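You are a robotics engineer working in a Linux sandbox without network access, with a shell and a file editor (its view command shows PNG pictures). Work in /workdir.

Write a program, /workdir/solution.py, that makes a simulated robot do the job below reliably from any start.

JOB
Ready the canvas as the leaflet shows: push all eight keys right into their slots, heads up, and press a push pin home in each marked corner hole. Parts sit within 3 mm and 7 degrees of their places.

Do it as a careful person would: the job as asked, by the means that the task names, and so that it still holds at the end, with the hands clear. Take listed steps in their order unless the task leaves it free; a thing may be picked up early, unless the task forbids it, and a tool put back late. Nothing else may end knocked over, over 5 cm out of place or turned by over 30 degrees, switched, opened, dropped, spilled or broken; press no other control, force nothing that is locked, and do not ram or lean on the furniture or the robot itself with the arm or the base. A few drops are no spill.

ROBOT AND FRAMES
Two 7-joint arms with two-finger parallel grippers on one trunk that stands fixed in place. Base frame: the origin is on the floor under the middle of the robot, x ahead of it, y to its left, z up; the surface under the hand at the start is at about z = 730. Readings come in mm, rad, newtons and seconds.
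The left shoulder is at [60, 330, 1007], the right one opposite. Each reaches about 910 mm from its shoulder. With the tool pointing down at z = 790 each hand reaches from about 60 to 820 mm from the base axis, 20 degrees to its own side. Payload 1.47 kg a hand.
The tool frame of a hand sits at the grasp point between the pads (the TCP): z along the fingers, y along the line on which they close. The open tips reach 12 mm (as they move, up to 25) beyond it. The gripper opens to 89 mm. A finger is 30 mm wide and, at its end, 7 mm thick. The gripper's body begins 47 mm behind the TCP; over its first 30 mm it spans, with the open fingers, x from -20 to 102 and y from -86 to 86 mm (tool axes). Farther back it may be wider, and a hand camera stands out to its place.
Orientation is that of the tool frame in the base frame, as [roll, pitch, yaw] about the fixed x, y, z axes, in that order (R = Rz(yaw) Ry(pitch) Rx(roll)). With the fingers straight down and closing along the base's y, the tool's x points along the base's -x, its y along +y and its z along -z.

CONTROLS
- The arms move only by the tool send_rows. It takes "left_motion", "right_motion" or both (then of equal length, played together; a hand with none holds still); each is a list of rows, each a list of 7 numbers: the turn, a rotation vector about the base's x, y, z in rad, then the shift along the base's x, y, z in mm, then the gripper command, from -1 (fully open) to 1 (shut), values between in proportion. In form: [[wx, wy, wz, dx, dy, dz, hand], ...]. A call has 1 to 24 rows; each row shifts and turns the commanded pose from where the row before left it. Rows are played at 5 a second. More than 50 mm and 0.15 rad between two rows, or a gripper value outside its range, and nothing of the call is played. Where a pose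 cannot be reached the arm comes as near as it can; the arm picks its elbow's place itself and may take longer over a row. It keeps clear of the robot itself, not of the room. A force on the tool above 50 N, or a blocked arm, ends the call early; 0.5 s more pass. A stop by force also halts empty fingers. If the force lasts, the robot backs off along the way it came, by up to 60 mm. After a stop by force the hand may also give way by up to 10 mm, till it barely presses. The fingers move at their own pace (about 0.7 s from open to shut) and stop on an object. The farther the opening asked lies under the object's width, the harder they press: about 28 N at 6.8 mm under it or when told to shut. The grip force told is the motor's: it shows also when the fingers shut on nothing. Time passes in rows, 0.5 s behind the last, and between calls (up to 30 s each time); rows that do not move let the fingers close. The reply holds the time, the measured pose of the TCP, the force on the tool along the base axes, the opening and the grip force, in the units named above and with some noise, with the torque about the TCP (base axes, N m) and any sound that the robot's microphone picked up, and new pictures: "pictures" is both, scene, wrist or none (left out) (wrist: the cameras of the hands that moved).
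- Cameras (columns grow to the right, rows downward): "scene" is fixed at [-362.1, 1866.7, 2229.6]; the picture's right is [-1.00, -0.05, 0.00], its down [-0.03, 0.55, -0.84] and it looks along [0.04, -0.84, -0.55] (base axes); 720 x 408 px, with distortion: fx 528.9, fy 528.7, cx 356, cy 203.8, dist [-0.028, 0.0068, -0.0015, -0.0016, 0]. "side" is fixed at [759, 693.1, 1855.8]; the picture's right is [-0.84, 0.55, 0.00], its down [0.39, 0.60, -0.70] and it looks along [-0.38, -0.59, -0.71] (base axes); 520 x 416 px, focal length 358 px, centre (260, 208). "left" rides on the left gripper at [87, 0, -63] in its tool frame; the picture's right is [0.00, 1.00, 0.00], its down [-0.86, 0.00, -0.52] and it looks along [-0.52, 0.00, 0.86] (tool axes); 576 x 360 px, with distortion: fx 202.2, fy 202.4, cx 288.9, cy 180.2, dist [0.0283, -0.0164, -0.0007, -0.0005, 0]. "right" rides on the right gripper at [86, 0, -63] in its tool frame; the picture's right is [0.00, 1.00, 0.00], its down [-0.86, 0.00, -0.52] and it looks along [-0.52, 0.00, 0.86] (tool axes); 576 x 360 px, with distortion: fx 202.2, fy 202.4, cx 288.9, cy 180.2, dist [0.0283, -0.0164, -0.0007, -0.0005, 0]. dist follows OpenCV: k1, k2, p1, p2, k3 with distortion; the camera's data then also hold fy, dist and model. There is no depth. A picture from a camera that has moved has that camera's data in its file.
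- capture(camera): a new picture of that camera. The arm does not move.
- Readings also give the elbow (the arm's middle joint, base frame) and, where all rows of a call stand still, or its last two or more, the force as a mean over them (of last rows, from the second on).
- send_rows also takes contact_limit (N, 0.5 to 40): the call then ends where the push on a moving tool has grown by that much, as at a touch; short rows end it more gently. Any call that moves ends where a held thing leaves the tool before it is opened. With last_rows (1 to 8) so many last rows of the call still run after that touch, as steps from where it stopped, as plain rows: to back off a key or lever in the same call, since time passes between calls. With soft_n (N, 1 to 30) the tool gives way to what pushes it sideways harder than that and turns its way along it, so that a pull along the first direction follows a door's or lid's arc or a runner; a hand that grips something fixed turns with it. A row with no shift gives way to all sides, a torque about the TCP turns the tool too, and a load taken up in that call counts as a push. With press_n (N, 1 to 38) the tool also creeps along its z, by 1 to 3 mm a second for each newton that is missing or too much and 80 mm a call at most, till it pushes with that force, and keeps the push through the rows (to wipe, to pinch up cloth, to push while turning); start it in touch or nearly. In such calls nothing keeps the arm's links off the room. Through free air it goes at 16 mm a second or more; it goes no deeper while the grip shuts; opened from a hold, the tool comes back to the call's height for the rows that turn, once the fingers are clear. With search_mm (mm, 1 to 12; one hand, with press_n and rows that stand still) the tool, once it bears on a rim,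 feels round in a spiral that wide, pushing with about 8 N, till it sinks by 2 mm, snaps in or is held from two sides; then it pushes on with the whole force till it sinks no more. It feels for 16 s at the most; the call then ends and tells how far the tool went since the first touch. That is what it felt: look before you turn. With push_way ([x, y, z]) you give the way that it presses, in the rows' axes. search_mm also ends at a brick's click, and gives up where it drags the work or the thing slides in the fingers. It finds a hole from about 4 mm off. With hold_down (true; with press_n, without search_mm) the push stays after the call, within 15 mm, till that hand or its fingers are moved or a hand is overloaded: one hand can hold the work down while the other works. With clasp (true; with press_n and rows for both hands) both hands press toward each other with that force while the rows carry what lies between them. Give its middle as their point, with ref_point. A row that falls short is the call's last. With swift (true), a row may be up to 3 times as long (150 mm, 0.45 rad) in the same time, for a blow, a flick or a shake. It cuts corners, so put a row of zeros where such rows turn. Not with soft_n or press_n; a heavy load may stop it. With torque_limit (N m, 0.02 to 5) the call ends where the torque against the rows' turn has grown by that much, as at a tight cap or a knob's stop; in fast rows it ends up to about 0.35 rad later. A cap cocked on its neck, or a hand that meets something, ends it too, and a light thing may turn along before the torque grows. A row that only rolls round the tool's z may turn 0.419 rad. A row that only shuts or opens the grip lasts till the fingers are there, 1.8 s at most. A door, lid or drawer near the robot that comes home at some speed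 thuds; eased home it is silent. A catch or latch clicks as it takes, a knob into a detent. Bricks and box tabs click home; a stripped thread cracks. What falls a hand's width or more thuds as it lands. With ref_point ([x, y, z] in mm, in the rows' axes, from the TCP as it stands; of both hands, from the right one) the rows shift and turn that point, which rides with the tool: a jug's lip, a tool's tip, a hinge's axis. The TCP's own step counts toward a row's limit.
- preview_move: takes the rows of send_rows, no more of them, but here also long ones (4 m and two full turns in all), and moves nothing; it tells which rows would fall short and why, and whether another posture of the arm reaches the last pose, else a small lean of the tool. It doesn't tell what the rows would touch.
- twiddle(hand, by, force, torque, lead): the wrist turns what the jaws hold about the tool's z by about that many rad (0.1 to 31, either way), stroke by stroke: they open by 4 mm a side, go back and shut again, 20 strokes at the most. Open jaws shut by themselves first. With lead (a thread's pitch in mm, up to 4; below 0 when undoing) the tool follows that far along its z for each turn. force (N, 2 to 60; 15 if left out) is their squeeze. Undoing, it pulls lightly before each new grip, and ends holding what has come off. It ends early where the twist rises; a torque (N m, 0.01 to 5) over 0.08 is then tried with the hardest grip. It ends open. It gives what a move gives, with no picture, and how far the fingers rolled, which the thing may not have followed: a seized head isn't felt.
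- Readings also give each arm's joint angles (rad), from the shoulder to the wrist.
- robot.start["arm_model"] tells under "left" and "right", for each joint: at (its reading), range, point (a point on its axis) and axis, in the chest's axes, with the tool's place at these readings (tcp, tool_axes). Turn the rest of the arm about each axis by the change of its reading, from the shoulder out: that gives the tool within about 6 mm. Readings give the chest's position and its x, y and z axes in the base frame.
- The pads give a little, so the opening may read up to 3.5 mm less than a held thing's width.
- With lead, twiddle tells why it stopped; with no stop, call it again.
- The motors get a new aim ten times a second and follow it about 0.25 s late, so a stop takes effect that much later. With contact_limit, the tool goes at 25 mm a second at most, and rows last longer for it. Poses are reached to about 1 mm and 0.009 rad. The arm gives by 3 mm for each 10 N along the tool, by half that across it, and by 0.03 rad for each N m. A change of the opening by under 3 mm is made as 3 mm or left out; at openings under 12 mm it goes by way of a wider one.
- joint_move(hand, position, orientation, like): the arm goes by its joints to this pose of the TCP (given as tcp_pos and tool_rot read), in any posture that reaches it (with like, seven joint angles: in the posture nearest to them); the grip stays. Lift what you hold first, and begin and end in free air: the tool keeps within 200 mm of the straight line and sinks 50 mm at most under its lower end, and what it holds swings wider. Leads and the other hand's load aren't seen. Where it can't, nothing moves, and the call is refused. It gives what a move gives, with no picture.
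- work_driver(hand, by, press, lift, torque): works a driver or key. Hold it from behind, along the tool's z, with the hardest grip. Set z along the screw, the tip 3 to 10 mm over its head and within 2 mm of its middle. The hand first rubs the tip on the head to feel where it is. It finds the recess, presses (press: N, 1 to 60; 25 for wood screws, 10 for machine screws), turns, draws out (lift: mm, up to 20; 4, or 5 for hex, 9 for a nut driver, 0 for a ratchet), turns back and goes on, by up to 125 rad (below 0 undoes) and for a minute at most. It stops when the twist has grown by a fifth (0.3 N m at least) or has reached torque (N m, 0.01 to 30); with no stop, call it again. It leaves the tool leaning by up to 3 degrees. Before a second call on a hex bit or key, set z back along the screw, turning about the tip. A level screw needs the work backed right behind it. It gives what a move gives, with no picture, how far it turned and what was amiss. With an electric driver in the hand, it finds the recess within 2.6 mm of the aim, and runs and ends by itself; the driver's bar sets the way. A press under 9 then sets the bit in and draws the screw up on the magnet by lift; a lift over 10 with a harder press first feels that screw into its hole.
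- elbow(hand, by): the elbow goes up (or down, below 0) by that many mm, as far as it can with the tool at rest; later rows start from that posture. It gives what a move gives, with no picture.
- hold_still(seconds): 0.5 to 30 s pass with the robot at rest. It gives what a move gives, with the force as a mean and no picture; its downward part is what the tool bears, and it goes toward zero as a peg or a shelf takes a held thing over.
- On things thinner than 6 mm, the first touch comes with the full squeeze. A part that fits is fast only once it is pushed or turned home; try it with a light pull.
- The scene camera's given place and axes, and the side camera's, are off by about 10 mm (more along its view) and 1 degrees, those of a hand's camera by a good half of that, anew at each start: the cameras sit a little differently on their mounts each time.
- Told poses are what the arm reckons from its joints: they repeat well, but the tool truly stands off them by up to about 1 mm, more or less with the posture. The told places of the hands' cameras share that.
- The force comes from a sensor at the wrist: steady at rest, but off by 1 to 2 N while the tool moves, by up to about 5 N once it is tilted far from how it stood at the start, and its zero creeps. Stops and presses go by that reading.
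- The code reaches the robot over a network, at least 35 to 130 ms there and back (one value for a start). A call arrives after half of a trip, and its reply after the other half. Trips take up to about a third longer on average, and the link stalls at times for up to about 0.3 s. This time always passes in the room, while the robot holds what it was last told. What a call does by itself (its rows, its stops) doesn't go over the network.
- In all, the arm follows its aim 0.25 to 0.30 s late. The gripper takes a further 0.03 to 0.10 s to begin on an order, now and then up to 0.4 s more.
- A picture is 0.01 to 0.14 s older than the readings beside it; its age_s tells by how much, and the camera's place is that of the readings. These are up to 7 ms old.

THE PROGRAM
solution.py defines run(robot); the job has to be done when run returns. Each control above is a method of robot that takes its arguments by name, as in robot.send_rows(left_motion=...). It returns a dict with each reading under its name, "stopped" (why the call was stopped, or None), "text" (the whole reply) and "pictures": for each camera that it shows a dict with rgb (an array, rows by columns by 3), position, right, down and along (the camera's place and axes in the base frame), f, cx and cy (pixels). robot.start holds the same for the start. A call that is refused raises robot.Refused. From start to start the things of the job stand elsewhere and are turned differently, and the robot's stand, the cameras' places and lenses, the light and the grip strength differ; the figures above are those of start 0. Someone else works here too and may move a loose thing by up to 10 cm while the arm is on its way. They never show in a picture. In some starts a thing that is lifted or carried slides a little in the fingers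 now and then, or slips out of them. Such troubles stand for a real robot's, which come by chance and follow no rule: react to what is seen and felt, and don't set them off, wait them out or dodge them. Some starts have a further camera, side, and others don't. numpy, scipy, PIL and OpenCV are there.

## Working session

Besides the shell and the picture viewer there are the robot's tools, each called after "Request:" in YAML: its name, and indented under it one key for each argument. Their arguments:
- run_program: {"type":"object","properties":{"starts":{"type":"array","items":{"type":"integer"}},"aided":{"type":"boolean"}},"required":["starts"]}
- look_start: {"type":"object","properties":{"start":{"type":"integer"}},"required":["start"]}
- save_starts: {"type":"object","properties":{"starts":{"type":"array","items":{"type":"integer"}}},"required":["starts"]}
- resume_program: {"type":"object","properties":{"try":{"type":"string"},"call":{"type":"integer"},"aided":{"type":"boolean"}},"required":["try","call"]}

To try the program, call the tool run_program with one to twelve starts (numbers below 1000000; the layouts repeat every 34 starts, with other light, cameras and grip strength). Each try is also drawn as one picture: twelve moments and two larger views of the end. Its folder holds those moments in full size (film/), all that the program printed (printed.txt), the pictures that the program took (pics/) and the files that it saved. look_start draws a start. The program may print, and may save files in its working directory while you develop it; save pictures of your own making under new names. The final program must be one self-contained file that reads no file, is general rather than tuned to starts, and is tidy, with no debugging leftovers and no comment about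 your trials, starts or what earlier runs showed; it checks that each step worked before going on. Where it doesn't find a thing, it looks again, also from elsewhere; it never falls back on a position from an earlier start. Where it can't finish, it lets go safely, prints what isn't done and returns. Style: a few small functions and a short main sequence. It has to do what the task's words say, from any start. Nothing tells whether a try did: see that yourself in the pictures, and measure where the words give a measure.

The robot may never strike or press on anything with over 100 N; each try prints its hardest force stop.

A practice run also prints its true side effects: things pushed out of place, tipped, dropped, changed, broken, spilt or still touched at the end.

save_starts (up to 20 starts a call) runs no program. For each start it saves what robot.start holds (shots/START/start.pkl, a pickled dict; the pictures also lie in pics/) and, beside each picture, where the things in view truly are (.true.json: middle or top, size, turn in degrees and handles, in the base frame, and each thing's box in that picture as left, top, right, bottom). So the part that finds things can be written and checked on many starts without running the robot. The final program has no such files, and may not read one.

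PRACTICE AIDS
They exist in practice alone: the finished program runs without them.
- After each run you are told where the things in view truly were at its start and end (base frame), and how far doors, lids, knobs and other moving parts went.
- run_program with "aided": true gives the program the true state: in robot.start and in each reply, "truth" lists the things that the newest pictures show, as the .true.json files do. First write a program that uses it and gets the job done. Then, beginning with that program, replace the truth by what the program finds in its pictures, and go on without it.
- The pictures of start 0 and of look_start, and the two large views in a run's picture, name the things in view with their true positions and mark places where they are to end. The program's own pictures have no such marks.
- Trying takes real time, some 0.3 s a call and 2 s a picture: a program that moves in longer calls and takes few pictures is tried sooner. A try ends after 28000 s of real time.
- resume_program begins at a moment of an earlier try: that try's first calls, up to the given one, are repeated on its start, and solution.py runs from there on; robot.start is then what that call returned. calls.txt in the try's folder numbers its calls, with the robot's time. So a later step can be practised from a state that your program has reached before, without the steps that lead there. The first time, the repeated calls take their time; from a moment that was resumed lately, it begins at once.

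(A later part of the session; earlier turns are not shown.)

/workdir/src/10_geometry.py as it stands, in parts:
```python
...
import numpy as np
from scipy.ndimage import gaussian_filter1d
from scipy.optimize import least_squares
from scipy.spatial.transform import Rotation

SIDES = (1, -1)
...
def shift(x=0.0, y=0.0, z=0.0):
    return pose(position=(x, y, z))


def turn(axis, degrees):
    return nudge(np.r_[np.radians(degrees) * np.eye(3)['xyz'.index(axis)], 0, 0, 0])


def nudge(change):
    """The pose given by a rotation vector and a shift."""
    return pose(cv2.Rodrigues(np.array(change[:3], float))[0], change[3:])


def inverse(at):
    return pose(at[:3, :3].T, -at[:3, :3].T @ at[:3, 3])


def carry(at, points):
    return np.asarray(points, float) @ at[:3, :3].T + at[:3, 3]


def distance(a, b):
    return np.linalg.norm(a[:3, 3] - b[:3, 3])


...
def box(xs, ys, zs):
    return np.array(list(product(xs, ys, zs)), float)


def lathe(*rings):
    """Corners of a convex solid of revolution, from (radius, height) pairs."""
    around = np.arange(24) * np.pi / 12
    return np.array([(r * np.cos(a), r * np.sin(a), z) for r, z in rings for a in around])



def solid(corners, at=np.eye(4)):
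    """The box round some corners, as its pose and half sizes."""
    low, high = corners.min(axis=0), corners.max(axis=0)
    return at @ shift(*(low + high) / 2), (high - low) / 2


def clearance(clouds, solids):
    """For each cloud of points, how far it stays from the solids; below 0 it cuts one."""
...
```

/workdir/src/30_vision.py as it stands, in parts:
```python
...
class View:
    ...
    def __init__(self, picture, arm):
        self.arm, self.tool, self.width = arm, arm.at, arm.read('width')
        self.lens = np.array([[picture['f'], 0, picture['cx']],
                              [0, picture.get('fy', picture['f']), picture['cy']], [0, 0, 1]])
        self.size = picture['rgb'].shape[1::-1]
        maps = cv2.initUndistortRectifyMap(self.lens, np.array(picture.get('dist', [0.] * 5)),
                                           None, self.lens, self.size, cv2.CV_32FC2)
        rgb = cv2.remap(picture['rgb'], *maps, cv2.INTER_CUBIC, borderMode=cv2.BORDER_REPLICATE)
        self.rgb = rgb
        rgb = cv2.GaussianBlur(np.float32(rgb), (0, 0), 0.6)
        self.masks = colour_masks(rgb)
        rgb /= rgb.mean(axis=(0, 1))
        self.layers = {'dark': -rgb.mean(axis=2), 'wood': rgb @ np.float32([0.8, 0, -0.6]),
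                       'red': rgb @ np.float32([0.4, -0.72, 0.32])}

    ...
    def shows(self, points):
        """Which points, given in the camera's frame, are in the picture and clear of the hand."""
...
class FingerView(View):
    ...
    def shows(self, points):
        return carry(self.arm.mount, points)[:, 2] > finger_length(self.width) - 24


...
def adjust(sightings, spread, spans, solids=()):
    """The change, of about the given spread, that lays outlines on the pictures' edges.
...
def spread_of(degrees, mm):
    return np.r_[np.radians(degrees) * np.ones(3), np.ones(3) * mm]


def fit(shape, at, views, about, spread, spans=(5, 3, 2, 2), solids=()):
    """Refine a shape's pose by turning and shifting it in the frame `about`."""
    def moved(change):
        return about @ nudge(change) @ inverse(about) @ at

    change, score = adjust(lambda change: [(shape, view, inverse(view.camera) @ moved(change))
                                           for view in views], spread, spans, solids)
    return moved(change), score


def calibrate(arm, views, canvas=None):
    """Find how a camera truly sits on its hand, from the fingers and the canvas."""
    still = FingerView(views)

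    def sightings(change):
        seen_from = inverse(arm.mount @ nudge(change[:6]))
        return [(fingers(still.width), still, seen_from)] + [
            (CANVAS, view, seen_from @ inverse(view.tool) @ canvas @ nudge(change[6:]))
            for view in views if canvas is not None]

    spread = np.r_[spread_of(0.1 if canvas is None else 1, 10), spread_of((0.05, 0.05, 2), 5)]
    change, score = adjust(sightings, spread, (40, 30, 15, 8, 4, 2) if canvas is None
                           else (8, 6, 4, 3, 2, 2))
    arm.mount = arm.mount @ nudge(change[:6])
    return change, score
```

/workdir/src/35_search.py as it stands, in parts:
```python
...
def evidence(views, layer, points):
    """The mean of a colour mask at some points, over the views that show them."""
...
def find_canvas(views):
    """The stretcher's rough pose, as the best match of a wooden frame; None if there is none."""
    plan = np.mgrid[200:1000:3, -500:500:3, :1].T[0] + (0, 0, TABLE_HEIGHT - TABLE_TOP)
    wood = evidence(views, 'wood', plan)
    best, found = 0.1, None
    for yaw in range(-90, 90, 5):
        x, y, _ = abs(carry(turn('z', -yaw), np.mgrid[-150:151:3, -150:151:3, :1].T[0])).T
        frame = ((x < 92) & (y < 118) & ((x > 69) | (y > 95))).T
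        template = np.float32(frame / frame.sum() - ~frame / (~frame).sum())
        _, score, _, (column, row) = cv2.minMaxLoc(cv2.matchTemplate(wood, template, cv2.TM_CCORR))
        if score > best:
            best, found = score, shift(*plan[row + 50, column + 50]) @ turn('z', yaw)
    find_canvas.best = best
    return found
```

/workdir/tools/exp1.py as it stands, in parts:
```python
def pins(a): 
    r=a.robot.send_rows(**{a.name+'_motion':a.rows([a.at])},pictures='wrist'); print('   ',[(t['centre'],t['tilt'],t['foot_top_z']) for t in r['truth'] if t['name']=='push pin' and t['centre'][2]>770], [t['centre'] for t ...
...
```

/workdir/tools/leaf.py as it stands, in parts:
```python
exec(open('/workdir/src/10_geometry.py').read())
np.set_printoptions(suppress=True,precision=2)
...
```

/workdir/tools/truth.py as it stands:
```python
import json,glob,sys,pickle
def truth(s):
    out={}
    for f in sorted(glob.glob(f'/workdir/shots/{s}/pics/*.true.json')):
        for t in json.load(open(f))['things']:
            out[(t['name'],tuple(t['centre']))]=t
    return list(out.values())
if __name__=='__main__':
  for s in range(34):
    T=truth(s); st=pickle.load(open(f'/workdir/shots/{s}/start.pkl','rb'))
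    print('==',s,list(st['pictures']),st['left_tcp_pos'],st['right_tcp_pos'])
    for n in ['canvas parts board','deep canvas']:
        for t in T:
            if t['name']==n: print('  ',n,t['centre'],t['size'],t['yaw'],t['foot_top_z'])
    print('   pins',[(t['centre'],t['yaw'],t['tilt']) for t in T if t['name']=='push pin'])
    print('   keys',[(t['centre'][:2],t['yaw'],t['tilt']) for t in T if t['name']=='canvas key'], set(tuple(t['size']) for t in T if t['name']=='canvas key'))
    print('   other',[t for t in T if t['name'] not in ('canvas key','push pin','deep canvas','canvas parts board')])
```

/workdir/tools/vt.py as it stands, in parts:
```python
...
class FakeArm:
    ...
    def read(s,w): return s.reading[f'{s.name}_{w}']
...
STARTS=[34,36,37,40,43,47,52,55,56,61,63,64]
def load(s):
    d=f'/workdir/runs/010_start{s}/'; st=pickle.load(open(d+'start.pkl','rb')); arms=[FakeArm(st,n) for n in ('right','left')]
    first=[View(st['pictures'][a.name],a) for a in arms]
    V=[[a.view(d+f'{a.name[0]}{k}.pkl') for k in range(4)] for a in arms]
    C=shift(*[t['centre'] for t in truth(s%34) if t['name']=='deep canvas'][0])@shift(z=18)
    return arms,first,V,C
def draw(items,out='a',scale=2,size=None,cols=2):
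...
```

```bash
cd /workdir && python3 - <<'E'
s=open('src/35_search.py').read()
s=s.replace("best, found = 0.1, None","best, found = 0.3, None").replace("    find_canvas.best = best\n","")
s+='''

def guesses(shape, volume, seed):
    """The most likely poses, well apart, of a part that covers the seed's voxel."""
    cores = shape.core @ shape.attitudes[:, :3, :3].transpose(0, 2, 1)
    cells = np.int32((cores[:, None] - cores[:, :, None]) / VOXEL + seed + 0.5)
    cover = volume.ravel()[np.ravel_multi_index(cells.T, volume.shape, mode='clip')].mean(axis=0)
    best, found = cover.max(axis=0), []
    while len(found) < 7 and best.max() > max(0.3, 0.75 * cover.max()):
        k = best.argmax()
        found.append(shift(*SPACE[seed] - cores[k, cover[:, k].argmax()]) @ shape.attitudes[k])
        best[(shape.attitudes * shape.attitudes[k]).sum(axis=(1, 2)) > 3.2] = 0
    return found


def find_parts(shape, count, canvas, views, solids):
    """The poses of up to `count` parts of a shape that lie outside the known solids."""
    space = carry(canvas, SPACE)
    volume = evidence(views, shape.layer, space)
    likely = volume > 0.05
    volume[likely] *= clearance(space[likely, None], solids) > -1
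    seeds, found = gaussian_filter(volume, 1.2), []
    for _ in range(2 * count + 4):
        seed = np.unravel_index(seeds.argmax(), seeds.shape)
        fits = [fit(shape, canvas @ guess, views, solids, spread_of(15, 4), (6, 4, 3, 2, 2))
                for guess in guesses(shape, volume, seed)]
        at, score = max(fits, key=lambda each: each[1], default=(None, 0))
        find_parts.log.append((seeds[seed], SPACE[seed], sorted([round(f[1], 2) for f in fits])[::-1], at))
        seeds[np.linalg.norm(SPACE - SPACE[seed], axis=-1) < 20] = 0
        if score > 0.6:
            found.append((score, at))
            rest = clearance(space[likely, None], solids_of(shape, at)) > 6
            volume[likely] *= rest
            seeds = gaussian_filter(volume, 1.2) * (seeds > 0)
    return [at for _, at in sorted(found, key=lambda each: -each[0])[:count]]
'''
open('src/35_search.py','w').write(s)

s=open('src/30_vision.py').read()
i=s.index('def fit(shape'); j=s.index('def calibrate')
s=s[:i]+'''def fit(shape, at, views, solids, spread, spans=(5, 3, 2, 2), about=None):
    """Refine a shape's pose by turning and shifting it about its middle, or in a given frame."""
    if about is None:
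        about = at @ shift(*np.vstack(shape.pieces).mean(axis=0))
    views = [view for view in views if view.shows(carry(inverse(view.camera) @ at,
                                                        np.vstack(shape.pieces))).any()]
    if not views:
        return at, 0

    def moved(change):
        return about @ nudge(change) @ inverse(about) @ at

    change, score = adjust(lambda change: [(shape, view, inverse(view.camera) @ moved(change))
                                           for view in views], spread, spans, solids)
    return moved(change), score


'''+s[j:]
open('src/30_vision.py','w').write(s)

s=open('src/10_geometry.py').read()
s=s.replace("from scipy.ndimage import gaussian_filter1d\nfrom scipy.optimize import least_squares\n","from scipy.ndimage import gaussian_filter, gaussian_filter1d\nfrom scipy.spatial import ConvexHull\n")
s=s.replace('''


def solid(''','''

def filling(pieces, spacing):
    """Points spread evenly through some convex pieces."""
    clouds = []
    for piece in pieces:
        grid = box(*(np.linspace(low, high, int((high - low) / spacing) + 2)
                     for low, high in zip(piece.min(axis=0), piece.max(axis=0))))
        planes = ConvexHull(piece).equations
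        clouds.append(grid[(grid @ planes[:, :3].T + planes[:, 3]).max(axis=1) < 0.5])
    return np.vstack(clouds)


def solid(''')
open('src/10_geometry.py','w').write(s)
E
cat > src/20_models.py <<'E'


# ---------------------------------------------------------------- shapes

class Shape:
    """Convex pieces, the picture layer that shows their outline, and how they may lie."""

    def __init__(self, pieces, layer, attitudes=()):
        self.pieces, self.layer, self.attitudes = pieces, layer, np.array(attitudes)
        self.core = filling(pieces, 6) if attitudes else None

    def solids(self, at):
        return [solid(piece, at) for piece in self.pieces]


# The canvas frame has its origin in the middle of the stretcher's top, y along the long bars.
# A key's is under the middle of its head, x along the blade; a pin's under its flange.
BOARD_TOP, TABLE_TOP = -36, -47
TABLE_HEIGHT = 730
WIDE_OPEN = 89
VOXEL = 3
SPACE = np.mgrid[-260:150:VOXEL, -390:390:VOXEL, TABLE_TOP - 4:36:VOXEL].transpose(1, 2, 3, 0)

CANVAS = Shape([box((71.5 * s, 92.4 * s), (-118, 118), [0]) for s in SIDES]
               + [box((-92.4, 92.4), (97 * s, 118 * s), [0]) for s in SIDES], 'wood')
KEY = Shape([np.vstack([box((-4, 44.4), (-8, 8), (0, 4)), box([59], (-6, 6), (0, 4)),
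                        box([62], (-4, 4), (1.3, 2.7))]),
             box((-4, 4), (-8, 8), (0, 14.2))], 'dark',
            [turn('z', yaw) @ turn('y', pitch) @ turn('x', roll) for yaw, pitch, roll
             in product(range(0, 360, 10), (-20, 0, 20), range(0, 360, 90))])
PIN = Shape([lathe((11, 0), (11, 2.2), (7.8, 5.3)), lathe((6.4, 2.2), (5.8, 25.7)),
             lathe((5.8, 23.3), (8.9, 25.7), (8.9, 28.1))], 'red',
            [np.eye(4), turn('x', 180)]
            + [turn('z', yaw) @ turn('y', tilt) @ turn('z', -yaw)
               for yaw, tilt in product(range(0, 360, 15), (45, 70, 95, 120))])


def finger_length(width):
    """How far the fingertips reach beyond the TCP at an opening."""
    return np.sqrt(55 ** 2 - (width / 2 - 8.5) ** 2) - 30


def fingers(width):
    """Pad, plate and rib of both fingers, in the tool frame."""
    pieces = [box((-14.3, 13.3), (0, 3), (-1, -33)), box((-16.4, 15.4), (0.9, 7.3), (-1.5, -34)),
              box((-8.8, 7.8), (0.9, 13.9), (-11, -38))]
    return Shape([(piece + (0, width / 2, finger_length(width))) * (1, s, 1)
                  for piece in pieces for s in SIDES], 'dark')


def fixtures(canvas):
    """The solids that stay put: table, board, stretcher, its stops, pin holders and leaflet."""
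    low = TABLE_TOP - 60
    pieces = [box((-500, 500), (-600, 600), (low, TABLE_TOP)),
              box((-195, 135), (-330, 330), (low, BOARD_TOP)),
              box((-100, 100), (-125, 125), (low, BOARD_TOP + 4))]
    for s in SIDES:
        pieces += [box((71.5 * s, 101.5 * s), (-127, 127), (low, 0)),
                   box((-101.5, 101.5), (97 * s, 127 * s), (low, 0))]
        pieces += [box((70 * t, 115 * t), (95 * s, 140 * s), (low, BOARD_TOP + 14)) for t in SIDES]
        pieces += [box((-168, -142), (y * s - 13, y * s + 13), (low, BOARD_TOP + 16))
                   for y in (30, 85)]
    leaflet = canvas @ shift(135, 0, TABLE_TOP) @ turn('y', 36)
    return [solid(piece, canvas) for piece in pieces] + [
        solid(box((0, 60), (-300, 300), (0, 330)), leaflet)]
E
sed -i 's/solids_of(shape, at)/shape.solids(at)/' src/35_search.py
cat > tools/t_parts.py <<'E'
exec(open('/workdir/tools/vt.py').read())
print(len(KEY.core),len(PIN.core))
for s in [int(a) for a in sys.argv[1:] if a!='v'] or STARTS:
    arms,first,V,C0=load(s); A=V[0]+V[1]
    for a,vs in zip(arms,V): calibrate(a,vs)
    C=find_canvas(A)
    for a,vs in zip(arms,V): calibrate(a,vs,C)
    C,sc=fit(CANVAS,C,A,(),spread_of((.05,.05,2),5)); S=fixtures(C); t=time.time(); out=[]; F=[]
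    for sh,n,name,c in ((PIN,4,'push pin',(0,0,8)),(KEY,8,'canvas key',(29,0,7))):
        find_parts.log=[]; P=find_parts(sh,n,C,A,S); T=np.array([t['centre'] for t in truth(s%34) if t['name']==name])
        e=[min(np.linalg.norm(T-carry(p,c),axis=1)) for p in P]; sc=sorted([l[2][0] for l in find_parts.log if l[2]])[::-1]
        marg=min([l[2][0]-max([x for x in l[2] if x<l[2][0]-.02]+[0]) for l in find_parts.log if l[2] and l[2][0]>.6]+[1])
        out.append(f'{len(P)}/{n} maxerr {max(e):.1f} worst {sc[len(P)-1]:.2f} false {sc[n:n+2]} marg {marg:.2f}')
        F+=[(sh,p) for p in P]; S=S+[x for p in P for x in sh.solids(p)]
        if 'v' in sys.argv:
            for l in find_parts.log: print('   %.2f'%l[0],l[1],l[2],'' if l[3] is None else ((inverse(C)@l[3])[:3,3],l[3][2,:3]))
    print(s,(C-C0)[:3,3],' | '.join(out),'%.1fs'%(time.time()-t))
draw([(v,F) for v in (A[0],A[1],A[4],A[5])],scale=1.6)
E
python3 tools/t_parts.py 43 v
```

```text
136 58
   0.91 [-155  -30    0] [np.float32(0.97), np.float32(0.47), np.float32(0.44), np.float32(0.3), np.float32(0.29), np.float32(0.25), np.float32(0.23)] (array([-154.69,  -30.09,  -20.5 ]), array([ 0.01, -0.01,  1.  ]))
   0.90 [-182   90  -24] [np.float32(0.71), np.float32(0.7), np.float32(0.7), np.float32(0.5), np.float32(0.27), np.float32(0.26), np.float32(0.24)] (array([-183.38,   84.4 ,  -23.57]), array([ 0.  , -0.99, -0.15]))
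   0.88 [-218 -117  -33] [np.float32(0.63), np.float32(0.59), np.float32(0.5), np.float32(0.42), np.float32(0.4), np.float32(0.38), np.float32(0.26)] (array([-213.59, -124.  ,  -35.5 ]), array([ 0.86, -0.5 , -0.11]))
   0.87 [-188   36  -27] [np.float32(0.7), np.float32(0.69), np.float32(0.48), np.float32(0.34), np.float32(0.33), np.float32(0.2), np.float32(0.16)] (array([-178.79,   38.15,  -26.99]), array([ 0.96, -0.22, -0.17]))
   0.62 [-215 -108  -15] [np.float32(0.63), np.float32(0.31), np.float32(0.2), np.float32(0.18), np.float32(0.16), np.float32(0.14), np.float32(0.12)] (array([-213.41, -123.98,  -35.  ]), array([ 0.79, -0.61, -0.11]))
   0.57 [-167  -24   33] [np.float32(0.19), np.float32(0.18), np.float32(0.16), np.float32(0.14), np.float32(0.12), np.float32(0.12), np.float32(0.11)] (array([-172.49,  -23.15,   58.24]), array([ 0.15, -0.25, -0.96]))
   0.50 [-164   60   12] [np.float32(0.12), np.float32(0.12), np.float32(0.11), np.float32(0.1), np.float32(0.1), np.float32(0.09), np.float32(0.07)] (array([-167.75,   59.14,    7.93]), array([ 0.84, -0.23,  0.5 ]))
   0.48 [-173  105   -6] [np.float32(0.46), np.float32(0.19), np.float32(0.16), np.float32(0.16), np.float32(0.15), np.float32(0.1), np.float32(0.08)] (array([-178.92,   88.52,  -13.98]), array([-0.22, -0.81, -0.54]))
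   0.44 [-179   72   -6] [np.float32(0.12), np.float32(0.12), np.float32(0.12), np.float32(0.1), np.float32(0.1), np.float32(0.1), np.float32(0.09)] (array([-177.67,   65.13,  -12.45]), array([-0.41, -0.91,  0.06]))
   0.40 [-203 -114    3] [np.float32(0.27), np.float32(0.17), np.float32(0.17), np.float32(0.11)] (array([-210.59, -124.7 ,  -30.45]), array([ 0.05, -0.65,  0.76]))
   0.39 [-206 -126  -15] [np.float32(0.27), np.float32(0.21), np.float32(0.19), np.float32(0.17)] (array([-210.65, -124.66,  -30.6 ]), array([ 0.11, -0.63,  0.77]))
   0.39 [-188   33   -3] [np.float32(0.76), np.float32(0.37), np.float32(0.19), np.float32(0.19), np.float32(0.16), np.float32(0.15), np.float32(0.12)] (array([-178.61,   37.68,  -24.21]), array([ 0.85,  0.44, -0.28]))
   0.92 [-17 237 -27] [np.float32(0.96), np.float32(0.76), np.float32(0.67), np.float32(0.63), np.float32(0.62), np.float32(0.6), np.float32(0.51)] (array([-16.87, 241.8 , -36.83]), array([0.02, 0.02, 1.  ]))
   0.92 [ 31 237 -27] [np.float32(0.92), np.float32(0.73), np.float32(0.71), np.float32(0.7), np.float32(0.6), np.float32(0.54), np.float32(0.53)] (array([ 31.21, 241.97, -36.27]), array([ 0.01, -0.03,  1.  ]))
   0.92 [-125  237  -27] [np.float32(0.94), np.float32(0.86), np.float32(0.71), np.float32(0.69), np.float32(0.61), np.float32(0.59), np.float32(0.5)] (array([-127.06,  241.38,  -36.32]), array([ 0.01, -0.  ,  1.  ]))
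   0.92 [  34 -240  -27] [np.float32(0.97), np.float32(0.78), np.float32(0.74), np.float32(0.72), np.float32(0.62), np.float32(0.48), np.float32(0.46)] (array([  33.6 , -242.2 ,  -35.89]), array([0.  , 0.02, 1.  ]))
   0.91 [-77 237 -27] [np.float32(0.94), np.float32(0.75), np.float32(0.67), np.float32(0.62), np.float32(0.57), np.float32(0.56), np.float32(0.45)] (array([-78.62, 241.59, -36.24]), array([ 0.01, -0.01,  1.  ]))
   0.91 [ -17 -237  -27] [np.float32(0.97), np.float32(0.73), np.float32(0.71), np.float32(0.65), np.float32(0.64), np.float32(0.54), np.float32(0.45)] (array([ -17.66, -242.1 ,  -36.  ]), array([-0.01,  0.02,  1.  ]))
   0.91 [-128 -240  -30] [np.float32(0.93), np.float32(0.76), np.float32(0.67), np.float32(0.65), np.float32(0.64), np.float32(0.59), np.float32(0.51)] (array([-127.94, -241.51,  -36.13]), array([-0.  ,  0.02,  1.  ]))
   0.90 [ -74 -237  -27] [np.float32(0.94), np.float32(0.76), np.float32(0.75), np.float32(0.64), np.float32(0.58), np.float32(0.41), np.float32(0.4)] (array([ -76.47, -241.66,  -35.85]), array([-0.01,  0.02,  1.  ]))
   0.83 [-74 219 -18] [np.float32(0.6), np.float32(0.52), np.float32(0.45), np.float32(0.43), np.float32(0.4), np.float32(0.23), np.float32(0.18)] (array([-71.39, 241.75, -29.82]), array([-0.02,  1.  , -0.01]))
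   0.80 [ -74 -219  -18] [np.float32(0.57), np.float32(0.53), np.float32(0.47), np.float32(0.36), np.float32(0.25), np.float32(0.17), np.float32(0.14)] (array([ -69.9 , -241.13,  -26.29]), array([-0.05, -0.94, -0.33]))
   0.79 [-125  219  -18] [np.float32(0.94), np.float32(0.77), np.float32(0.55), np.float32(0.51), np.float32(0.5), np.float32(0.49), np.float32(0.48)] (array([-127.05,  241.34,  -36.25]), array([ 0.01, -0.  ,  1.  ]))
   0.78 [-23 219 -18] [np.float32(0.95), np.float32(0.86), np.float32(0.68), np.float32(0.56), np.float32(0.43), np.float32(0.2), np.float32(0.2)] (array([-16.89, 241.76, -36.75]), array([0.02, 0.02, 1.  ]))
   0.77 [-179   69  -27] [np.float32(0.27), np.float32(0.21), np.float32(0.2), np.float32(0.2), np.float32(0.19), np.float32(0.17), np.float32(0.17)] (array([-178.86,   69.91,  -21.16]), array([ 0.31,  0.17, -0.94]))
   0.76 [ -20 -219  -18] [np.float32(0.97), np.float32(0.8), np.float32(0.73), np.float32(0.67), np.float32(0.56), np.float32(0.37), np.float32(0.31)] (array([ -17.7 , -242.  ,  -35.82]), array([-0.01,  0.02,  1.  ]))
   0.75 [ -74 -198  -18] [np.float32(0.92), np.float32(0.66), np.float32(0.65), np.float32(0.59), np.float32(0.48), np.float32(0.33), np.float32(0.19)] (array([ -76.46, -241.6 ,  -35.82]), array([-0.01,  0.01,  1.  ]))
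   0.74 [-125 -222  -18] [np.float32(0.94), np.float32(0.81), np.float32(0.55), np.float32(0.52), np.float32(0.37), np.float32(0.25), np.float32(0.22)] (array([-127.92, -241.45,  -36.09]), array([0.  , 0.02, 1.  ]))
   0.73 [-23 198 -18] [np.float32(0.96), np.float32(0.88), np.float32(0.75), np.float32(0.69), np.float32(0.53), np.float32(0.31), np.float32(0.2)] (array([-16.89, 241.76, -36.75]), array([0.02, 0.02, 1.  ]))
   0.73 [-125  198  -18] [np.float32(0.94), np.float32(0.75), np.float32(0.54), np.float32(0.5), np.float32(0.49), np.float32(0.49), np.float32(0.46)] (array([-127.06,  241.34,  -36.27]), array([ 0.01, -0.  ,  1.  ]))
   0.72 [ 25 219 -18] [np.float32(0.92), np.float32(0.73), np.float32(0.7), np.float32(0.58), np.float32(0.22), np.float32(0.19), np.float32(0.17)] (array([ 31.18, 241.92, -36.21]), array([ 0.  , -0.03,  1.  ]))
   0.72 [  28 -222  -18] [np.float32(0.96), np.float32(0.77), np.float32(0.72), np.float32(0.6), np.float32(0.59), np.float32(0.15), np.float32(0.15)] (array([  33.57, -242.13,  -35.84]), array([0.  , 0.02, 1.  ]))
43 [ 0.36 -0.62 -0.14] 4/4 maxerr 2.0 worst 0.70 false [np.float32(0.63), np.float32(0.63)] marg 0.04 | 8/8 maxerr 1.2 worst 0.94 false [np.float32(0.94), np.float32(0.94)] marg 0.08 16.1s
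```

```bash
cd /workdir && cat > tools/t_pin.py <<'E'
exec(open('/workdir/tools/vt.py').read())
s=int(sys.argv[1])
arms,first,V,C0=load(s); A=V[0]+V[1]
for a,vs in zip(arms,V): calibrate(a,vs)
C=find_canvas(A)
for a,vs in zip(arms,V): calibrate(a,vs,C)
C,sc=fit(CANVAS,C,A,(),spread_of((.05,.05,2),5)); S=fixtures(C)
find_parts.log=[]; P=find_parts(PIN,4,C,A,S); D=[]
for p in P:
    p2,sc=fit(PIN,p,A,S,spread_of(15,4),(4,3,2,2,2,2)); print((inverse(C)@p)[:3,3],p[:3,2],'->',(inverse(C)@p2)[:3,3],p2[:3,2],sc)
    D+=[(v,[(PIN,p2)]) for v in A]
draw(D,scale=4,size=(200,200),cols=8)
E
python3 tools/t_pin.py 43
```

```text
[-154.69  -30.09  -20.5 ] [-0.01  0.01  1.  ] -> [-154.69  -30.08  -20.58] [-0.01  0.01  1.  ] 0.9604762
[-178.61   37.68  -24.21] [-0.95 -0.09 -0.28] -> [-178.85   38.17  -26.33] [-0.97 -0.12 -0.2 ] 0.684851
[-183.38   84.4   -23.57] [ 0.07  0.99 -0.15] -> [-183.36   84.39  -23.56] [ 0.07  0.99 -0.15] 0.69964975
[-178.79   38.15  -26.99] [-0.98 -0.12 -0.17] -> [-178.8    38.18  -27.06] [-0.98 -0.13 -0.17] 0.7055797
```

View /workdir/view/a.png

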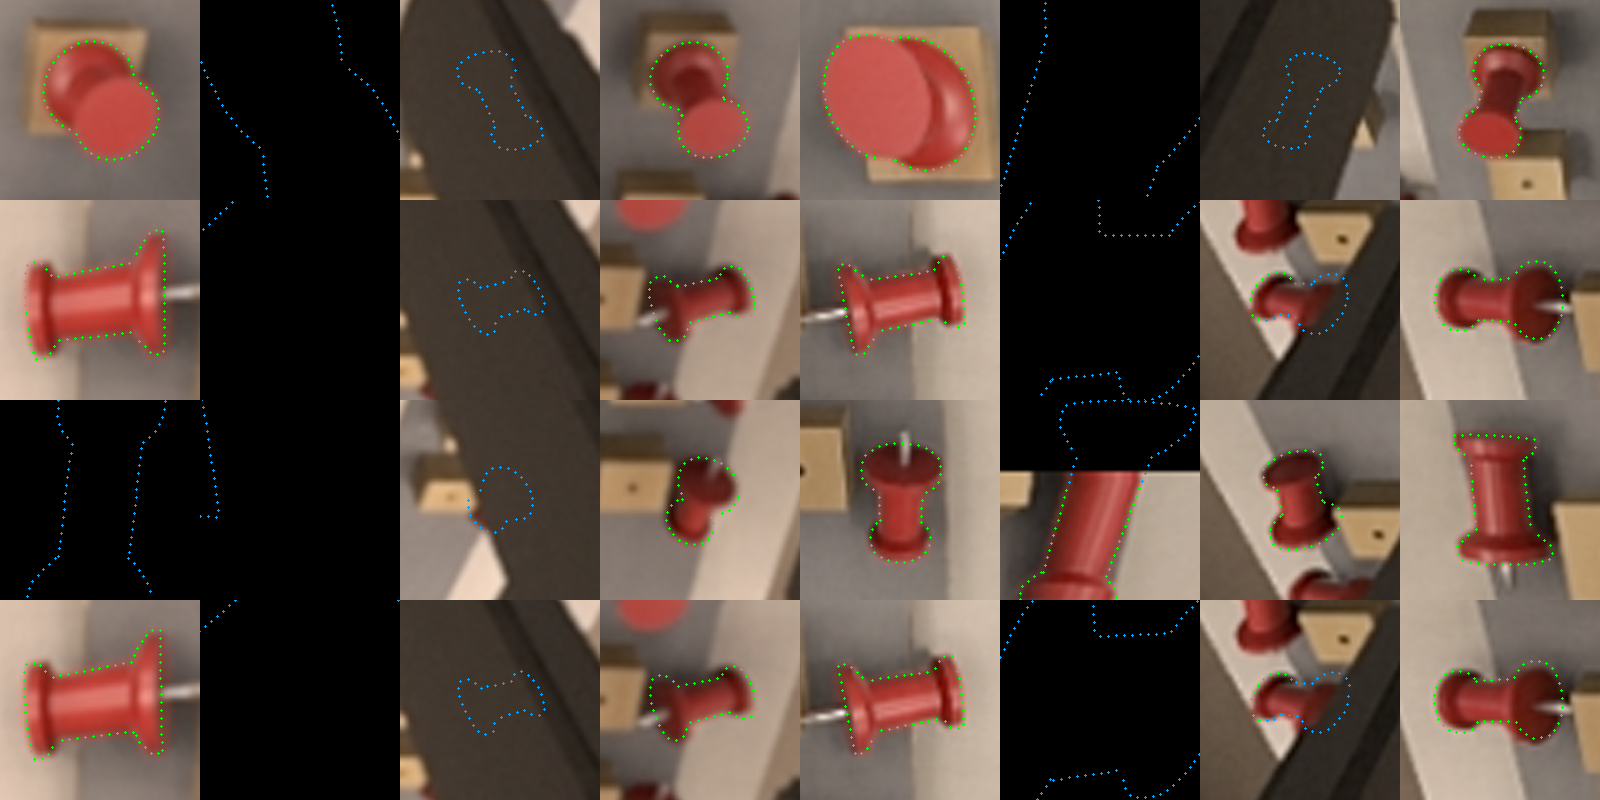

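```bash
cd /workdir && cat > tools/t_layer.py <<'E'
exec(open('/workdir/tools/vt.py').read())
if not os.path.exists('view/pins.pkl'):
  out={}
  for s in STARTS:
    arms,first,V,C0=load(s); A=V[0]+V[1]
    for a,vs in zip(arms,V): calibrate(a,vs)
    C=find_canvas(A)
    for a,vs in zip(arms,V): calibrate(a,vs,C)
    C,sc=fit(CANVAS,C,A,(),spread_of((.05,.05,2),5)); S=fixtures(C)
    find_parts.log=[]; out[s]=([a.mount for a in arms],C,find_parts(PIN,4,C,A,S))
  pickle.dump(out,open('view/pins.pkl','wb'))
out=pickle.load(open('view/pins.pkl','rb'))
LAY={'lin':lambda r:r@np.float32([.4,-.72,.32]),
 'lin/.5':lambda r:r@np.float32([.4,-.72,.32])/np.sqrt(r.mean(2)+.1),
 'lin/1':lambda r:r@np.float32([.4,-.72,.32])/(r.mean(2)+.1),
 'lin/R':lambda r:r@np.float32([.4,-.72,.32])/(r[...,0]+.1),
 'log':lambda r:np.log(r+.12)@np.float32([.4,-.72,.32]),
 '-G':lambda r:-r[...,1],
 '.3R-G':lambda r:r@np.float32([.3,-1,0]),
 '.6R-G':lambda r:r@np.float32([.6,-1,0]),
 '.6R-G+.2B':lambda r:r@np.float32([.6,-1,0.2]),
 'R-G':lambda r:r@np.float32([1,-1,0]),
 }
R={k:[] for k in LAY}
for s in STARTS:
    arms,first,V,C0=load(s); A=V[0]+V[1]; M,C,P=out[s]; S=fixtures(C)
    for a,m in zip(arms,M): a.mount=m
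    for k,f in LAY.items():
        for v in A:
            r=cv2.GaussianBlur(np.float32(v.rgb),(0,0),.6); r/=r.mean((0,1)); v.layers['red']=f(r)
        for p in P:
            q,sc=fit(PIN,p,A,S,spread_of(15,4),(4,3,2,2,2)); e,w=adjust.last
            R[k].append((p[2,2]>.95,sc,np.median(e[w>.5]),np.median(abs(e[w>.5])),np.mean(w)))
for k,r in R.items():
    r=np.array(r); print(f'{k:10}','stand',r[r[:,0]>0,1:].mean(0),'lying',r[r[:,0]==0,1:].mean(0),'min',np.sort(r[:,1])[:4])
E
python3 tools/t_layer.py
```

```text
lin        stand [0.89 0.22 0.39 0.97] lying [0.78 0.23 0.33 0.86] min [0.69 0.7  0.7  0.7 ]
lin/.5     stand [0.89 0.27 0.42 1.  ] lying [0.8  0.44 0.5  0.97] min [0.63 0.71 0.71 0.73]
lin/1      stand [0.85 0.3  0.46 1.  ] lying [0.72 0.55 0.61 0.99] min [0.58 0.59 0.62 0.62]
lin/R      stand [0.86 0.09 0.38 0.96] lying [0.83 0.18 0.41 0.95] min [0.73 0.74 0.74 0.76]
log        stand [0.81 0.31 0.49 1.  ] lying [0.77 0.48 0.56 0.98] min [0.58 0.65 0.68 0.68]
-G         stand [0.82 0.07 0.32 0.91] lying [0.88 0.13 0.32 0.97] min [0.61 0.71 0.72 0.74]
.3R-G      stand [0.92 0.07 0.33 0.99] lying [0.92 0.15 0.31 0.99] min [0.77 0.79 0.81 0.82]
.6R-G      stand [0.93 0.08 0.33 1.  ] lying [0.95 0.16 0.3  1.  ] min [0.86 0.87 0.88 0.88]
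.6R-G+.2B  stand [0.94 0.11 0.32 1.  ] lying [0.94 0.19 0.3  0.99] min [0.85 0.87 0.87 0.88]
R-G        stand [0.93 0.13 0.35 1.  ] lying [0.91 0.25 0.34 1.  ] min [0.82 0.82 0.83 0.85]
```

```bash
cd /workdir && sed -i "s/'red': rgb @ np.float32(\[0.4, -0.72, 0.32\])/'red': rgb @ np.float32([0.6, -1, 0.1])/" src/30_vision.py && python3 - <<'E'
s=open('src/35_search.py').read()
i=s.index('def find_parts')
s=s[:i]+'''def find_parts(shape, count, canvas, views, solids):
    """The poses of up to `count` parts of a shape that lie outside the known solids."""
    volume = evidence(views, shape.layer, carry(canvas, SPACE))
    likely, seeds = volume > 0.05, gaussian_filter(volume, 1.2)
    points = carry(canvas, SPACE[likely])[:, None]
    volume[likely] *= clearance(points, solids) > -1
    seeds, found = gaussian_filter(volume, 1.2), []
    for _ in range(count + 12):
        if len(found) == count:
            break
        seed = np.unravel_index(seeds.argmax(), seeds.shape)
        fits = [fit(shape, canvas @ guess, views, solids, spread_of(15, 4), (6, 4, 3, 2, 2))
                for guess in guesses(shape, volume, seed)]
        at, score = max(fits, key=lambda each: each[1], default=(None, 0))
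        find_parts.log.append((seeds[seed], SPACE[seed], sorted([round(float(f[1]), 2) for f in fits])[::-1], at))
        seeds[np.linalg.norm(SPACE - SPACE[seed], axis=-1) < 15] = 0
        if score > 0.7 and all(distance(at, other) > 10 for other in found):
            found.append(at)
            gaps = clearance(points, shape.solids(at))
            volume[likely] *= gaps > 4
            seeds[likely] *= np.clip(gaps / 25 - 0.2, 0, 1)
    return found
'''
s=s.replace("likely, seeds = volume > 0.05, gaussian_filter(volume, 1.2)","likely = volume > 0.05")
open('src/35_search.py','w').write(s)
E
python3 tools/t_parts.py
```

```text
136 58
34 [ 0.12 -0.31 -0.07] 4/4 maxerr 0.4 worst 0.92 false [] marg 0.14 | 8/8 maxerr 1.0 worst 0.95 false [] marg 0.10 6.9s
36 [-0.4  -0.14 -0.13] 4/4 maxerr 1.4 worst 0.96 false [] marg 0.03 | 8/8 maxerr 1.4 worst 0.96 false [] marg 0.12 6.7s
37 [-0.4   0.61 -0.65] 4/4 maxerr 2.1 worst 0.91 false [] marg 0.29 | 8/8 maxerr 2.2 worst 0.93 false [] marg 0.07 7.2s
40 [-0.24 -0.66 -0.03] 4/4 maxerr 1.6 worst 0.88 false [] marg 0.22 | 8/8 maxerr 1.0 worst 0.92 false [] marg 0.07 7.3s
43 [ 0.36 -0.62 -0.14] 4/4 maxerr 1.6 worst 0.89 false [] marg 0.33 | 8/8 maxerr 1.1 worst 0.92 false [] marg 0.08 7.2s
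47 [-0.1   0.74  0.25] 4/4 maxerr 1.3 worst 0.88 false [] marg 0.27 | 8/8 maxerr 1.6 worst 0.93 false [] marg 0.08 7.3s
52 [ 0.48  0.06 -0.54] 4/4 maxerr 1.5 worst 0.95 false [] marg 0.29 | 8/8 maxerr 1.4 worst 0.97 false [] marg 0.16 7.1s
55 [ 0.24 -0.18  0.31] 4/4 maxerr 0.8 worst 0.97 false [] marg 0.26 | 8/8 maxerr 1.2 worst 0.92 false [] marg 0.13 6.7s
56 [0.36 0.54 1.19] 4/4 maxerr 1.8 worst 0.81 false [] marg 0.25 | 8/8 maxerr 2.0 worst 0.81 false [] marg 0.06 6.7s
61 [ 0.11  0.12 -0.16] 4/4 maxerr 1.0 worst 0.87 false [] marg 0.30 | 8/8 maxerr 0.6 worst 0.92 false [] marg 0.16 6.5s
63 [0.29 0.27 0.39] 4/4 maxerr 1.2 worst 0.87 false [] marg 0.05 | 8/8 maxerr 1.4 worst 0.93 false [] marg 0.07 6.4s
64 [ 0.02  0.3  -0.51] 4/4 maxerr 1.5 worst 0.92 false [] marg 0.26 | 8/8 maxerr 1.8 worst 0.95 false [0.48, 0.43] marg 0.10 10.7s
```

```bash
cd /workdir && cut -c1-230 runs/009_start7/printed.txt | head -50; cut -c1-260 runs/006_start20/printed.txt | head -60
```

```text
over [393.2, -142.6, 834.8] cmd [ 393.5 -142.   835. ] F [0.2, -0.2, -0.5] [0.03, 0.04, 0.0] w 0.0  []
press10 [393.6, -142.3, 833.2] cmd [ 393.5 -142.   835. ] F [-0.2, -1.3, 10.8] [0.01, 0.11, 0.0] w 0.0  []
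press18 [393.0, -143.5, 829.0] cmd [ 393.6 -142.3  833.2] F [-1.2, -0.6, 17.8] [-0.04, 0.05, 0.0] w 0.0  ['heard: snap']
press26 [392.6, -143.8, 828.8] cmd [ 393.  -143.5  829. ] F [-0.1, -0.6, 26.1] [-0.01, 0.02, 0.0] w 0.0  []
press34 [392.2, -144.2, 828.9] cmd [ 392.6 -143.8  828.8] F [0.2, 1.1, 32.6] [0.04, 0.05, 0.01] w 0.0  []
    [([393.0, -142.0, 785.0], 1, [765.0, 805.0])] [[480.0, -30.0, 759.0]]
grip [322.4, -2.2, 792.2] cmd [325.   0. 797.] F [1.8, 2.1, 5.9] [0.04, -0.04, 0.0] w 33.1  []
hover [391.2, 80.3, 826.8] cmd [390.9  79.8 826.2] F [0.3, -0.3, 0.0] [0.04, 0.05, 0.0] w 0.0  []
home [390.9  79.8 813.2]
push dz 11.4 [391.2, 80.1, 824.6] cmd [390.9  79.8 824.7] F [0.2, -0.3, 0.1] [0.04, 0.04, 0.0] w 0.0  []
push dz 10.4 [391.1, 80.1, 823.6] cmd [390.84  79.8  823.2 ] F [0.3, -0.2, 0.1] [0.03, 0.05, -0.01] w 0.0  []
push dz 9.3 [391.1, 80.3, 822.5] cmd [390.84  79.86 821.7 ] F [0.3, -0.4, 0.2] [0.06, 0.05, 0.0] w 0.0  []
push dz 7.3 [391.1, 80.0, 820.5] cmd [390.84  79.8  820.2 ] F [0.2, -0.1, -0.2] [0.01, 0.03, 0.0] w 0.0  []
push dz 6.0 [391.0, 80.1, 819.2] cmd [390.78  79.92 818.7 ] F [0.3, 0.0, -0.1] [0.0, 0.05, 0.0] w 0.0  []
push dz 4.0 [390.9, 80.1, 817.2] cmd [390.78  80.1  817.2 ] F [0.3, 0.1, -0.2] [-0.01, 0.05, 0.0] w 0.0  []
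push dz 2.9 [390.8, 79.9, 816.1] cmd [390.78  80.34 815.7 ] F [0.4, -0.1, -0.1] [0.02, 0.06, -0.01] w 0.0  []
push dz 1.4 [391.2, 80.0, 814.6] cmd [390.84  80.46 814.2 ] F [0.4, -0.1, -0.1] [0.02, 0.06, -0.01] w 0.0  []
push dz -0.3 [391.1, 80.1, 812.9] cmd [390.9   80.58 812.7 ] F [0.3, -0.2, -0.2] [0.03, 0.05, 0.0] w 0.0  []
push dz -1.3 [391.3, 80.4, 811.9] cmd [390.9   80.64 811.2 ] F [0.1, -0.3, -0.1] [0.04, 0.02, 0.0] w 0.0  []
push dz -3.4 [391.1, 80.0, 809.8] cmd [390.78  80.64 809.7 ] F [0.3, 0.0, -0.2] [0.0, 0.04, 0.0] w 0.0  []
    [([393.0, -142.0, 785.0], 1, [765.0, 805.0])] [[480.0, -30.0, 759.0]]
    [([393.0, -142.0, 785.0], 1, [765.0, 805.0])] [[480.0, -30.0, 759.0]]
press dz -1.8 [391.0, 79.9, 827.7] cmd [390.84  79.98 827.7 ] F [0.1, -0.1, -0.1] [0.01, 0.03, 0.0] w 0.0  []
press dz -3.8 [390.8, 80.1, 825.7] cmd [390.72  80.1  825.2 ] F [0.2, 0.0, 0.0] [0.0, 0.05, 0.0] w 0.0  []
press dz -6.2 [390.9, 79.8, 823.3] cmd [390.66  80.28 822.7 ] F [0.4, 0.1, 0.1] [-0.01, 0.06, 0.0] w 0.0  []
press dz -9.1 [390.9, 80.2, 820.4] cmd [390.72  80.52 820.2 ] F [0.1, -0.1, 0.2] [0.01, 0.02, 0.01] w 0.0  []
press dz -11.1 [390.8, 80.4, 818.4] cmd [390.6   80.64 817.7 ] F [0.2, 0.3, 0.1] [-0.03, 0.04, 0.0] w 0.0  []
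press dz -14.2 [390.3, 81.3, 815.3] cmd [390.54  81.   815.2 ] F [0.3, 0.0, -0.1] [-0.01, 0.05, 0.0] w 0.0  []
press dz -16.4 [390.1, 81.1, 813.1] cmd [390.54  81.18 812.7 ] F [0.6, -0.3, -0.3] [0.05, 0.09, 0.0] w 0.0  []
press dz -18.5 [390.1, 81.0, 811.0] cmd [390.72  81.18 810.2 ] F [0.2, -0.3, 0.0] [0.05, 0.04, 0.0] w 0.0  []
press dz -21.0 [390.4, 81.4, 808.5] cmd [390.66  81.18 807.7 ] F [0.4, -0.2, 0.0] [0.04, 0.07, 0.0] w 0.0  []
press dz -24.3 [390.5, 81.3, 805.2] cmd [390.72  81.24 805.2 ] F [0.4, -0.1, 0.2] [0.03, 0.06, 0.0] w 0.0  []
press dz -26.4 [390.4, 81.4, 803.1] cmd [390.78  81.36 802.7 ] F [0.3, -0.2, -0.1] [0.02, 0.05, 0.0] w 0.0  []
press dz -28.0 [390.5, 81.2, 801.5] cmd [390.78  81.42 800.2 ] F [-0.1, -0.4, 0.8] [0.0, 0.04, -0.01] w 0.0  []
press dz -28.1 [390.5, 81.3, 801.4] cmd [390.54  81.36 797.7 ] F [-1.8, -2.5, 6.0] [-0.08, 0.08, 0.0] w 0.0  []
press dz -28.1 [390.4, 81.2, 801.4] cmd [389.28  80.04 795.2 ] F [-1.1, -2.2, 10.1] [-0.05, 0.1, 0.0] w 0.0  []
    [([393.0, -142.0, 785.0], 1, [765.0, 805.0])] [[480.0, -30.0, 759.0]]
 left [480.1, 329.4, 999.8] [-3.138, -0.004, 2.644] F [0.4, -0.1, 0.3] T [0.02, 0.06, 0.0] w 88.8 0.1 q [1.67, -1.016, -1.154, 2.061, -0.888, 1.627, -2.909] t 2.0
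['head pan, tilt: [-0.056, 1.038]']
 right [480.3, -200.6, 949.9] [3.14, -0.002, 3.141] F [0.0, -0.1, -0.2] T [0.02, -0.01, 0.01] w 88.8 0.0 q [0.719, -0.087, -0.41, 2.18, -0.038, 1.042, -2.813] t 3.1
['head pan, tilt: [-0.056, 1.038]']
closed right [480.0, -200.0, 949.9] [3.14, 0.002, -3.142] F [0.1, -0.1, 0.3] T [0.02, 0.01, 0.0] w 0.0 22.9 q [0.719, -0.087, -0.41, 2.182, -0.038, 1.038, -2.81] t 4.5
   err [-0.5 -1.1  0.5] [ 0.03 -0.11 -0.02]
   err [ 0.2  0.6 -0.4] [ 0.03 -0.11 -0.02]
   err [-0.1 -0.6 -0.3] [ 0.02  0.4  -0.02]
STOP stopped in row 13 (right hand): the force on the tool changed by as much as was asked; the commanded pose now lies on the row's line, as far along as the tool got
touch right [574.4, -260.3, 766.2] [3.14, -0.007, -3.142] F [-0.2, -0.1, 0.3] T [0.02, -0.03, 0.01] w 0.0 21.8 q [0.133, 0.473, 0.002, 2.037, 0.002, 0.639, -3.009] t 11.9
["right joints allow a turn about the tool's z of: [6.283, -0.698]", 'head pan, tilt: [-0.056, 1.038]', "stopped in row 13 (right hand): the force on the tool changed by as much as was asked; the commanded pose now lies on the row's line, as far along as the t
still right [574.4, -260.3, 766.2] [-3.142, -0.007, -3.142] F [-0.2, -0.2, 0.4] T [0.02, -0.03, 0.01] w 0.0 22.4 q [0.133, 0.473, 0.002, 2.037, 0.002, 0.639, -3.009] t 13.0
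+1 right [574.4, -260.3, 766.2] [-3.142, -0.007, -3.142] F [-0.8, -0.4, 2.5] T [0.03, -0.03, 0.0] w 0.0 21.9 q [0.133, 0.473, 0.002, 2.037, 0.002, 0.639, -3.009] t 14.0
+2 right [574.4, -260.3, 766.1] [3.142, -0.005, -3.142] F [-2.0, -0.5, 4.6] T [0.03, -0.05, 0.01] w 0.0 22.0 q [0.133, 0.473, 0.002, 2.039, 0.002, 0.637, -3.009] t 15.0
   err [-0.28  0.43 -0.5 ] [0.32 0.02 0.01]
   err [-0.18 -0.17 -0.1 ] [-0.21 -0.01  0.13]
gripped right [455.7, -221.5, 770.9] [-3.138, 0.0, -3.089] F [-0.2, -0.4, 0.6] T [0.07, -0.05, 0.0] w 8.1 28.0 q [0.204, 0.19, 0.061, 2.468, -0.033, 0.485, -2.902] t 23.6
 right [480.0, -39.4, 900.4] [-3.142, 0.0, -3.087] F [-0.1, 0.1, 0.4] T [-0.01, -0.02, 0.01] w 8.1 27.7 q [0.384, 0.209, 0.234, 1.986, -0.059, 0.951, -2.548] t 26.8
 left [478.8, 288.3, 978.9] [-3.004, 0.372, 2.232] F [0.8, -0.5, -0.7] T [0.03, 0.09, -0.04] w 88.8 0.0 q [2.044, -2.026, -0.78, 2.196, -1.391, 2.079, -3.058] t 29.3
 right [480.3, -39.5, 901.1] [-3.141, 0.002, 1.621] F [-0.3, 0.0, 0.3] T [0.01, -0.04, 0.01] w 8.1 28.2 q [0.503, 0.206, 0.108, 1.984, -0.03, 0.955, -0.995] t 32.4
   err [0.7 0.3 0.3] [ 0.23  0.03 -0.1 ]
   err [-1.3 -0.4 -0.3] [0.23 0.03 0.01]
in0 right [488.9, -57.3, 786.2] [-3.141, -0.004, 1.571] F [-0.2, -0.2, 0.2] T [0.04, -0.03, 0.0] w 8.1 27.6 q [0.527, 0.396, 0.04, 2.089, -0.021, 0.654, -0.991] t 39.1
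["right joints allow a turn about the tool's z of: [4.712, -2.793]", 'head pan, tilt: [-0.056, 1.038]']
in1 right [491.1, -57.4, 786.2] [-3.141, -0.004, 1.571] F [-0.4, -0.1, -0.2] T [0.01, -0.06, 0.0] w 8.1 27.7 q [0.525, 0.401, 0.04, 2.08, -0.021, 0.658, -0.993] t 40.4
["right joints allow a turn about the tool's z of: [4.712, -2.793]", 'head pan, tilt: [-0.056, 1.038]']
in2 right [494.6, -57.6, 786.1] [-3.141, -0.004, 1.571] F [-0.2, 0.2, 0.1] T [-0.02, -0.04, 0.01] w 8.1 28.1 q [0.522, 0.408, 0.038, 2.07, -0.021, 0.661, -0.997] t 41.6
["right joints allow a turn about the tool's z of: [4.712, -2.793]", 'head pan, tilt: [-0.056, 1.038]']
in3 right [497.4, -57.0, 786.0] [-3.141, -0.004, 1.571] F [-0.6, 0.0, 0.0] T [0.01, -0.09, 0.0] w 8.1 27.9 q [0.52, 0.417, 0.038, 2.058, -0.021, 0.667, -1.0] t 42.9
["right joints allow a turn about the tool's z of: [4.712, -2.793]", 'head pan, tilt: [-0.056, 1.038]']
in4 right [501.0, -56.7, 786.0] [-3.141, -0.004, 1.571] F [-0.4, 0.1, 0.2] T [-0.02, -0.07, 0.01] w 8.1 28.1 q [0.517, 0.424, 0.038, 2.046, -0.021, 0.672, -1.004] t 44.1
["right joints allow a turn about the tool's z of: [4.712, -2.618]", 'head pan, tilt: [-0.056, 1.038]']
in5 right [503.3, -57.2, 785.9] [-3.141, -0.004, 1.571] F [-0.6, 0.0, 0.2] T [0.0, -0.09, 0.01] w 8.1 28.5 q [0.515, 0.429, 0.038, 2.039, -0.021, 0.674, -1.005] t 45.3
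["right joints allow a turn about the tool's z of: [4.712, -2.618]", 'head pan, tilt: [-0.056, 1.038]']
in6 right [506.2, -57.4, 786.1] [-3.139, -0.004, 1.571] F [-0.5, -0.5, -0.8] T [0.06, 0.0, -0.01] w 8.1 28.2 q [0.511, 0.436, 0.038, 2.025, -0.019, 0.681, -1.011] t 46.5
["right joints allow a turn about the tool's z of: [4.712, -2.618]", 'head pan, tilt: [-0.056, 1.038]']
in7 right [510.1, -57.1, 786.1] [-3.141, -0.004, 1.571] F [-0.4, 0.0, -0.3] T [0.01, -0.06, -0.01] w 8.1 27.7 q [0.508, 0.443, 0.037, 2.012, -0.021, 0.684, -1.012] t 47.9
["right joints allow a turn about the tool's z of: [4.712, -2.618]", 'head pan, tilt: [-0.056, 1.038]']
in8 right [510.8, -56.9, 786.0] [-3.138, -0.002, 1.571] F [-3.9, -0.2, 1.1] T [0.02, -0.05, -0.02] w 8.1 27.4 q [0.508, 0.449, 0.038, 2.005, -0.021, 0.689, -1.014] t 49.1
["right joints allow a turn about the tool's z of: [4.712, -2.618]", 'head pan, tilt: [-0.056, 1.038]']
in9 right [511.0, -56.7, 785.9] [-3.135, 0.0, 1.571] F [-8.2, -1.1, 2.9] T [0.02, -0.02, -0.09] w 8.1 27.8 q [0.506, 0.452, 0.038, 2.0, -0.021, 0.696, -1.014] t 50.3
["right joints allow a turn about the tool's z of: [4.712, -2.618]", 'head pan, tilt: [-0.056, 1.038]']
in10 right [511.4, -56.4, 785.8] [-3.129, 0.006, 1.569] F [-13.0, -1.8, 4.0] T [0.0, 0.11, -0.17] w 8.1 27.5 q [0.508, 0.457, 0.038, 1.99, -0.023, 0.709, -1.011] t 51.5
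["right joints allow a turn about the tool's z of: [4.712, -2.618]", 'head pan, tilt: [-0.056, 1.038]']
in11 right [511.7, -56.0, 785.5] [-3.124, 0.007, 1.569] F [-19.1, -3.2, 6.7] T [0.0, 0.16, -0.24] w 8.1 27.7 q [0.506, 0.463, 0.038, 1.979, -0.021, 0.719, -1.011] t 52.8
["right joints allow a turn about the tool's z of: [4.712, -2.618]", 'head pan, tilt: [-0.056, 1.038]']
[{'name': 'canvas key', 'centre': [351.0, 233.0, 748.0], 'size': [66.0, 16.0, 15.0], 'yaw': -94.0, 'tilt': 0, 'foot_top_z': [741.0, 755.0]}, {'name': 'canvas key', 'centre': [351.0, -193.0, 748.0], 'size': [66.0, 16.0, 15.0], 'yaw': 93.0, 'tilt': 0, 'foot_top_
```

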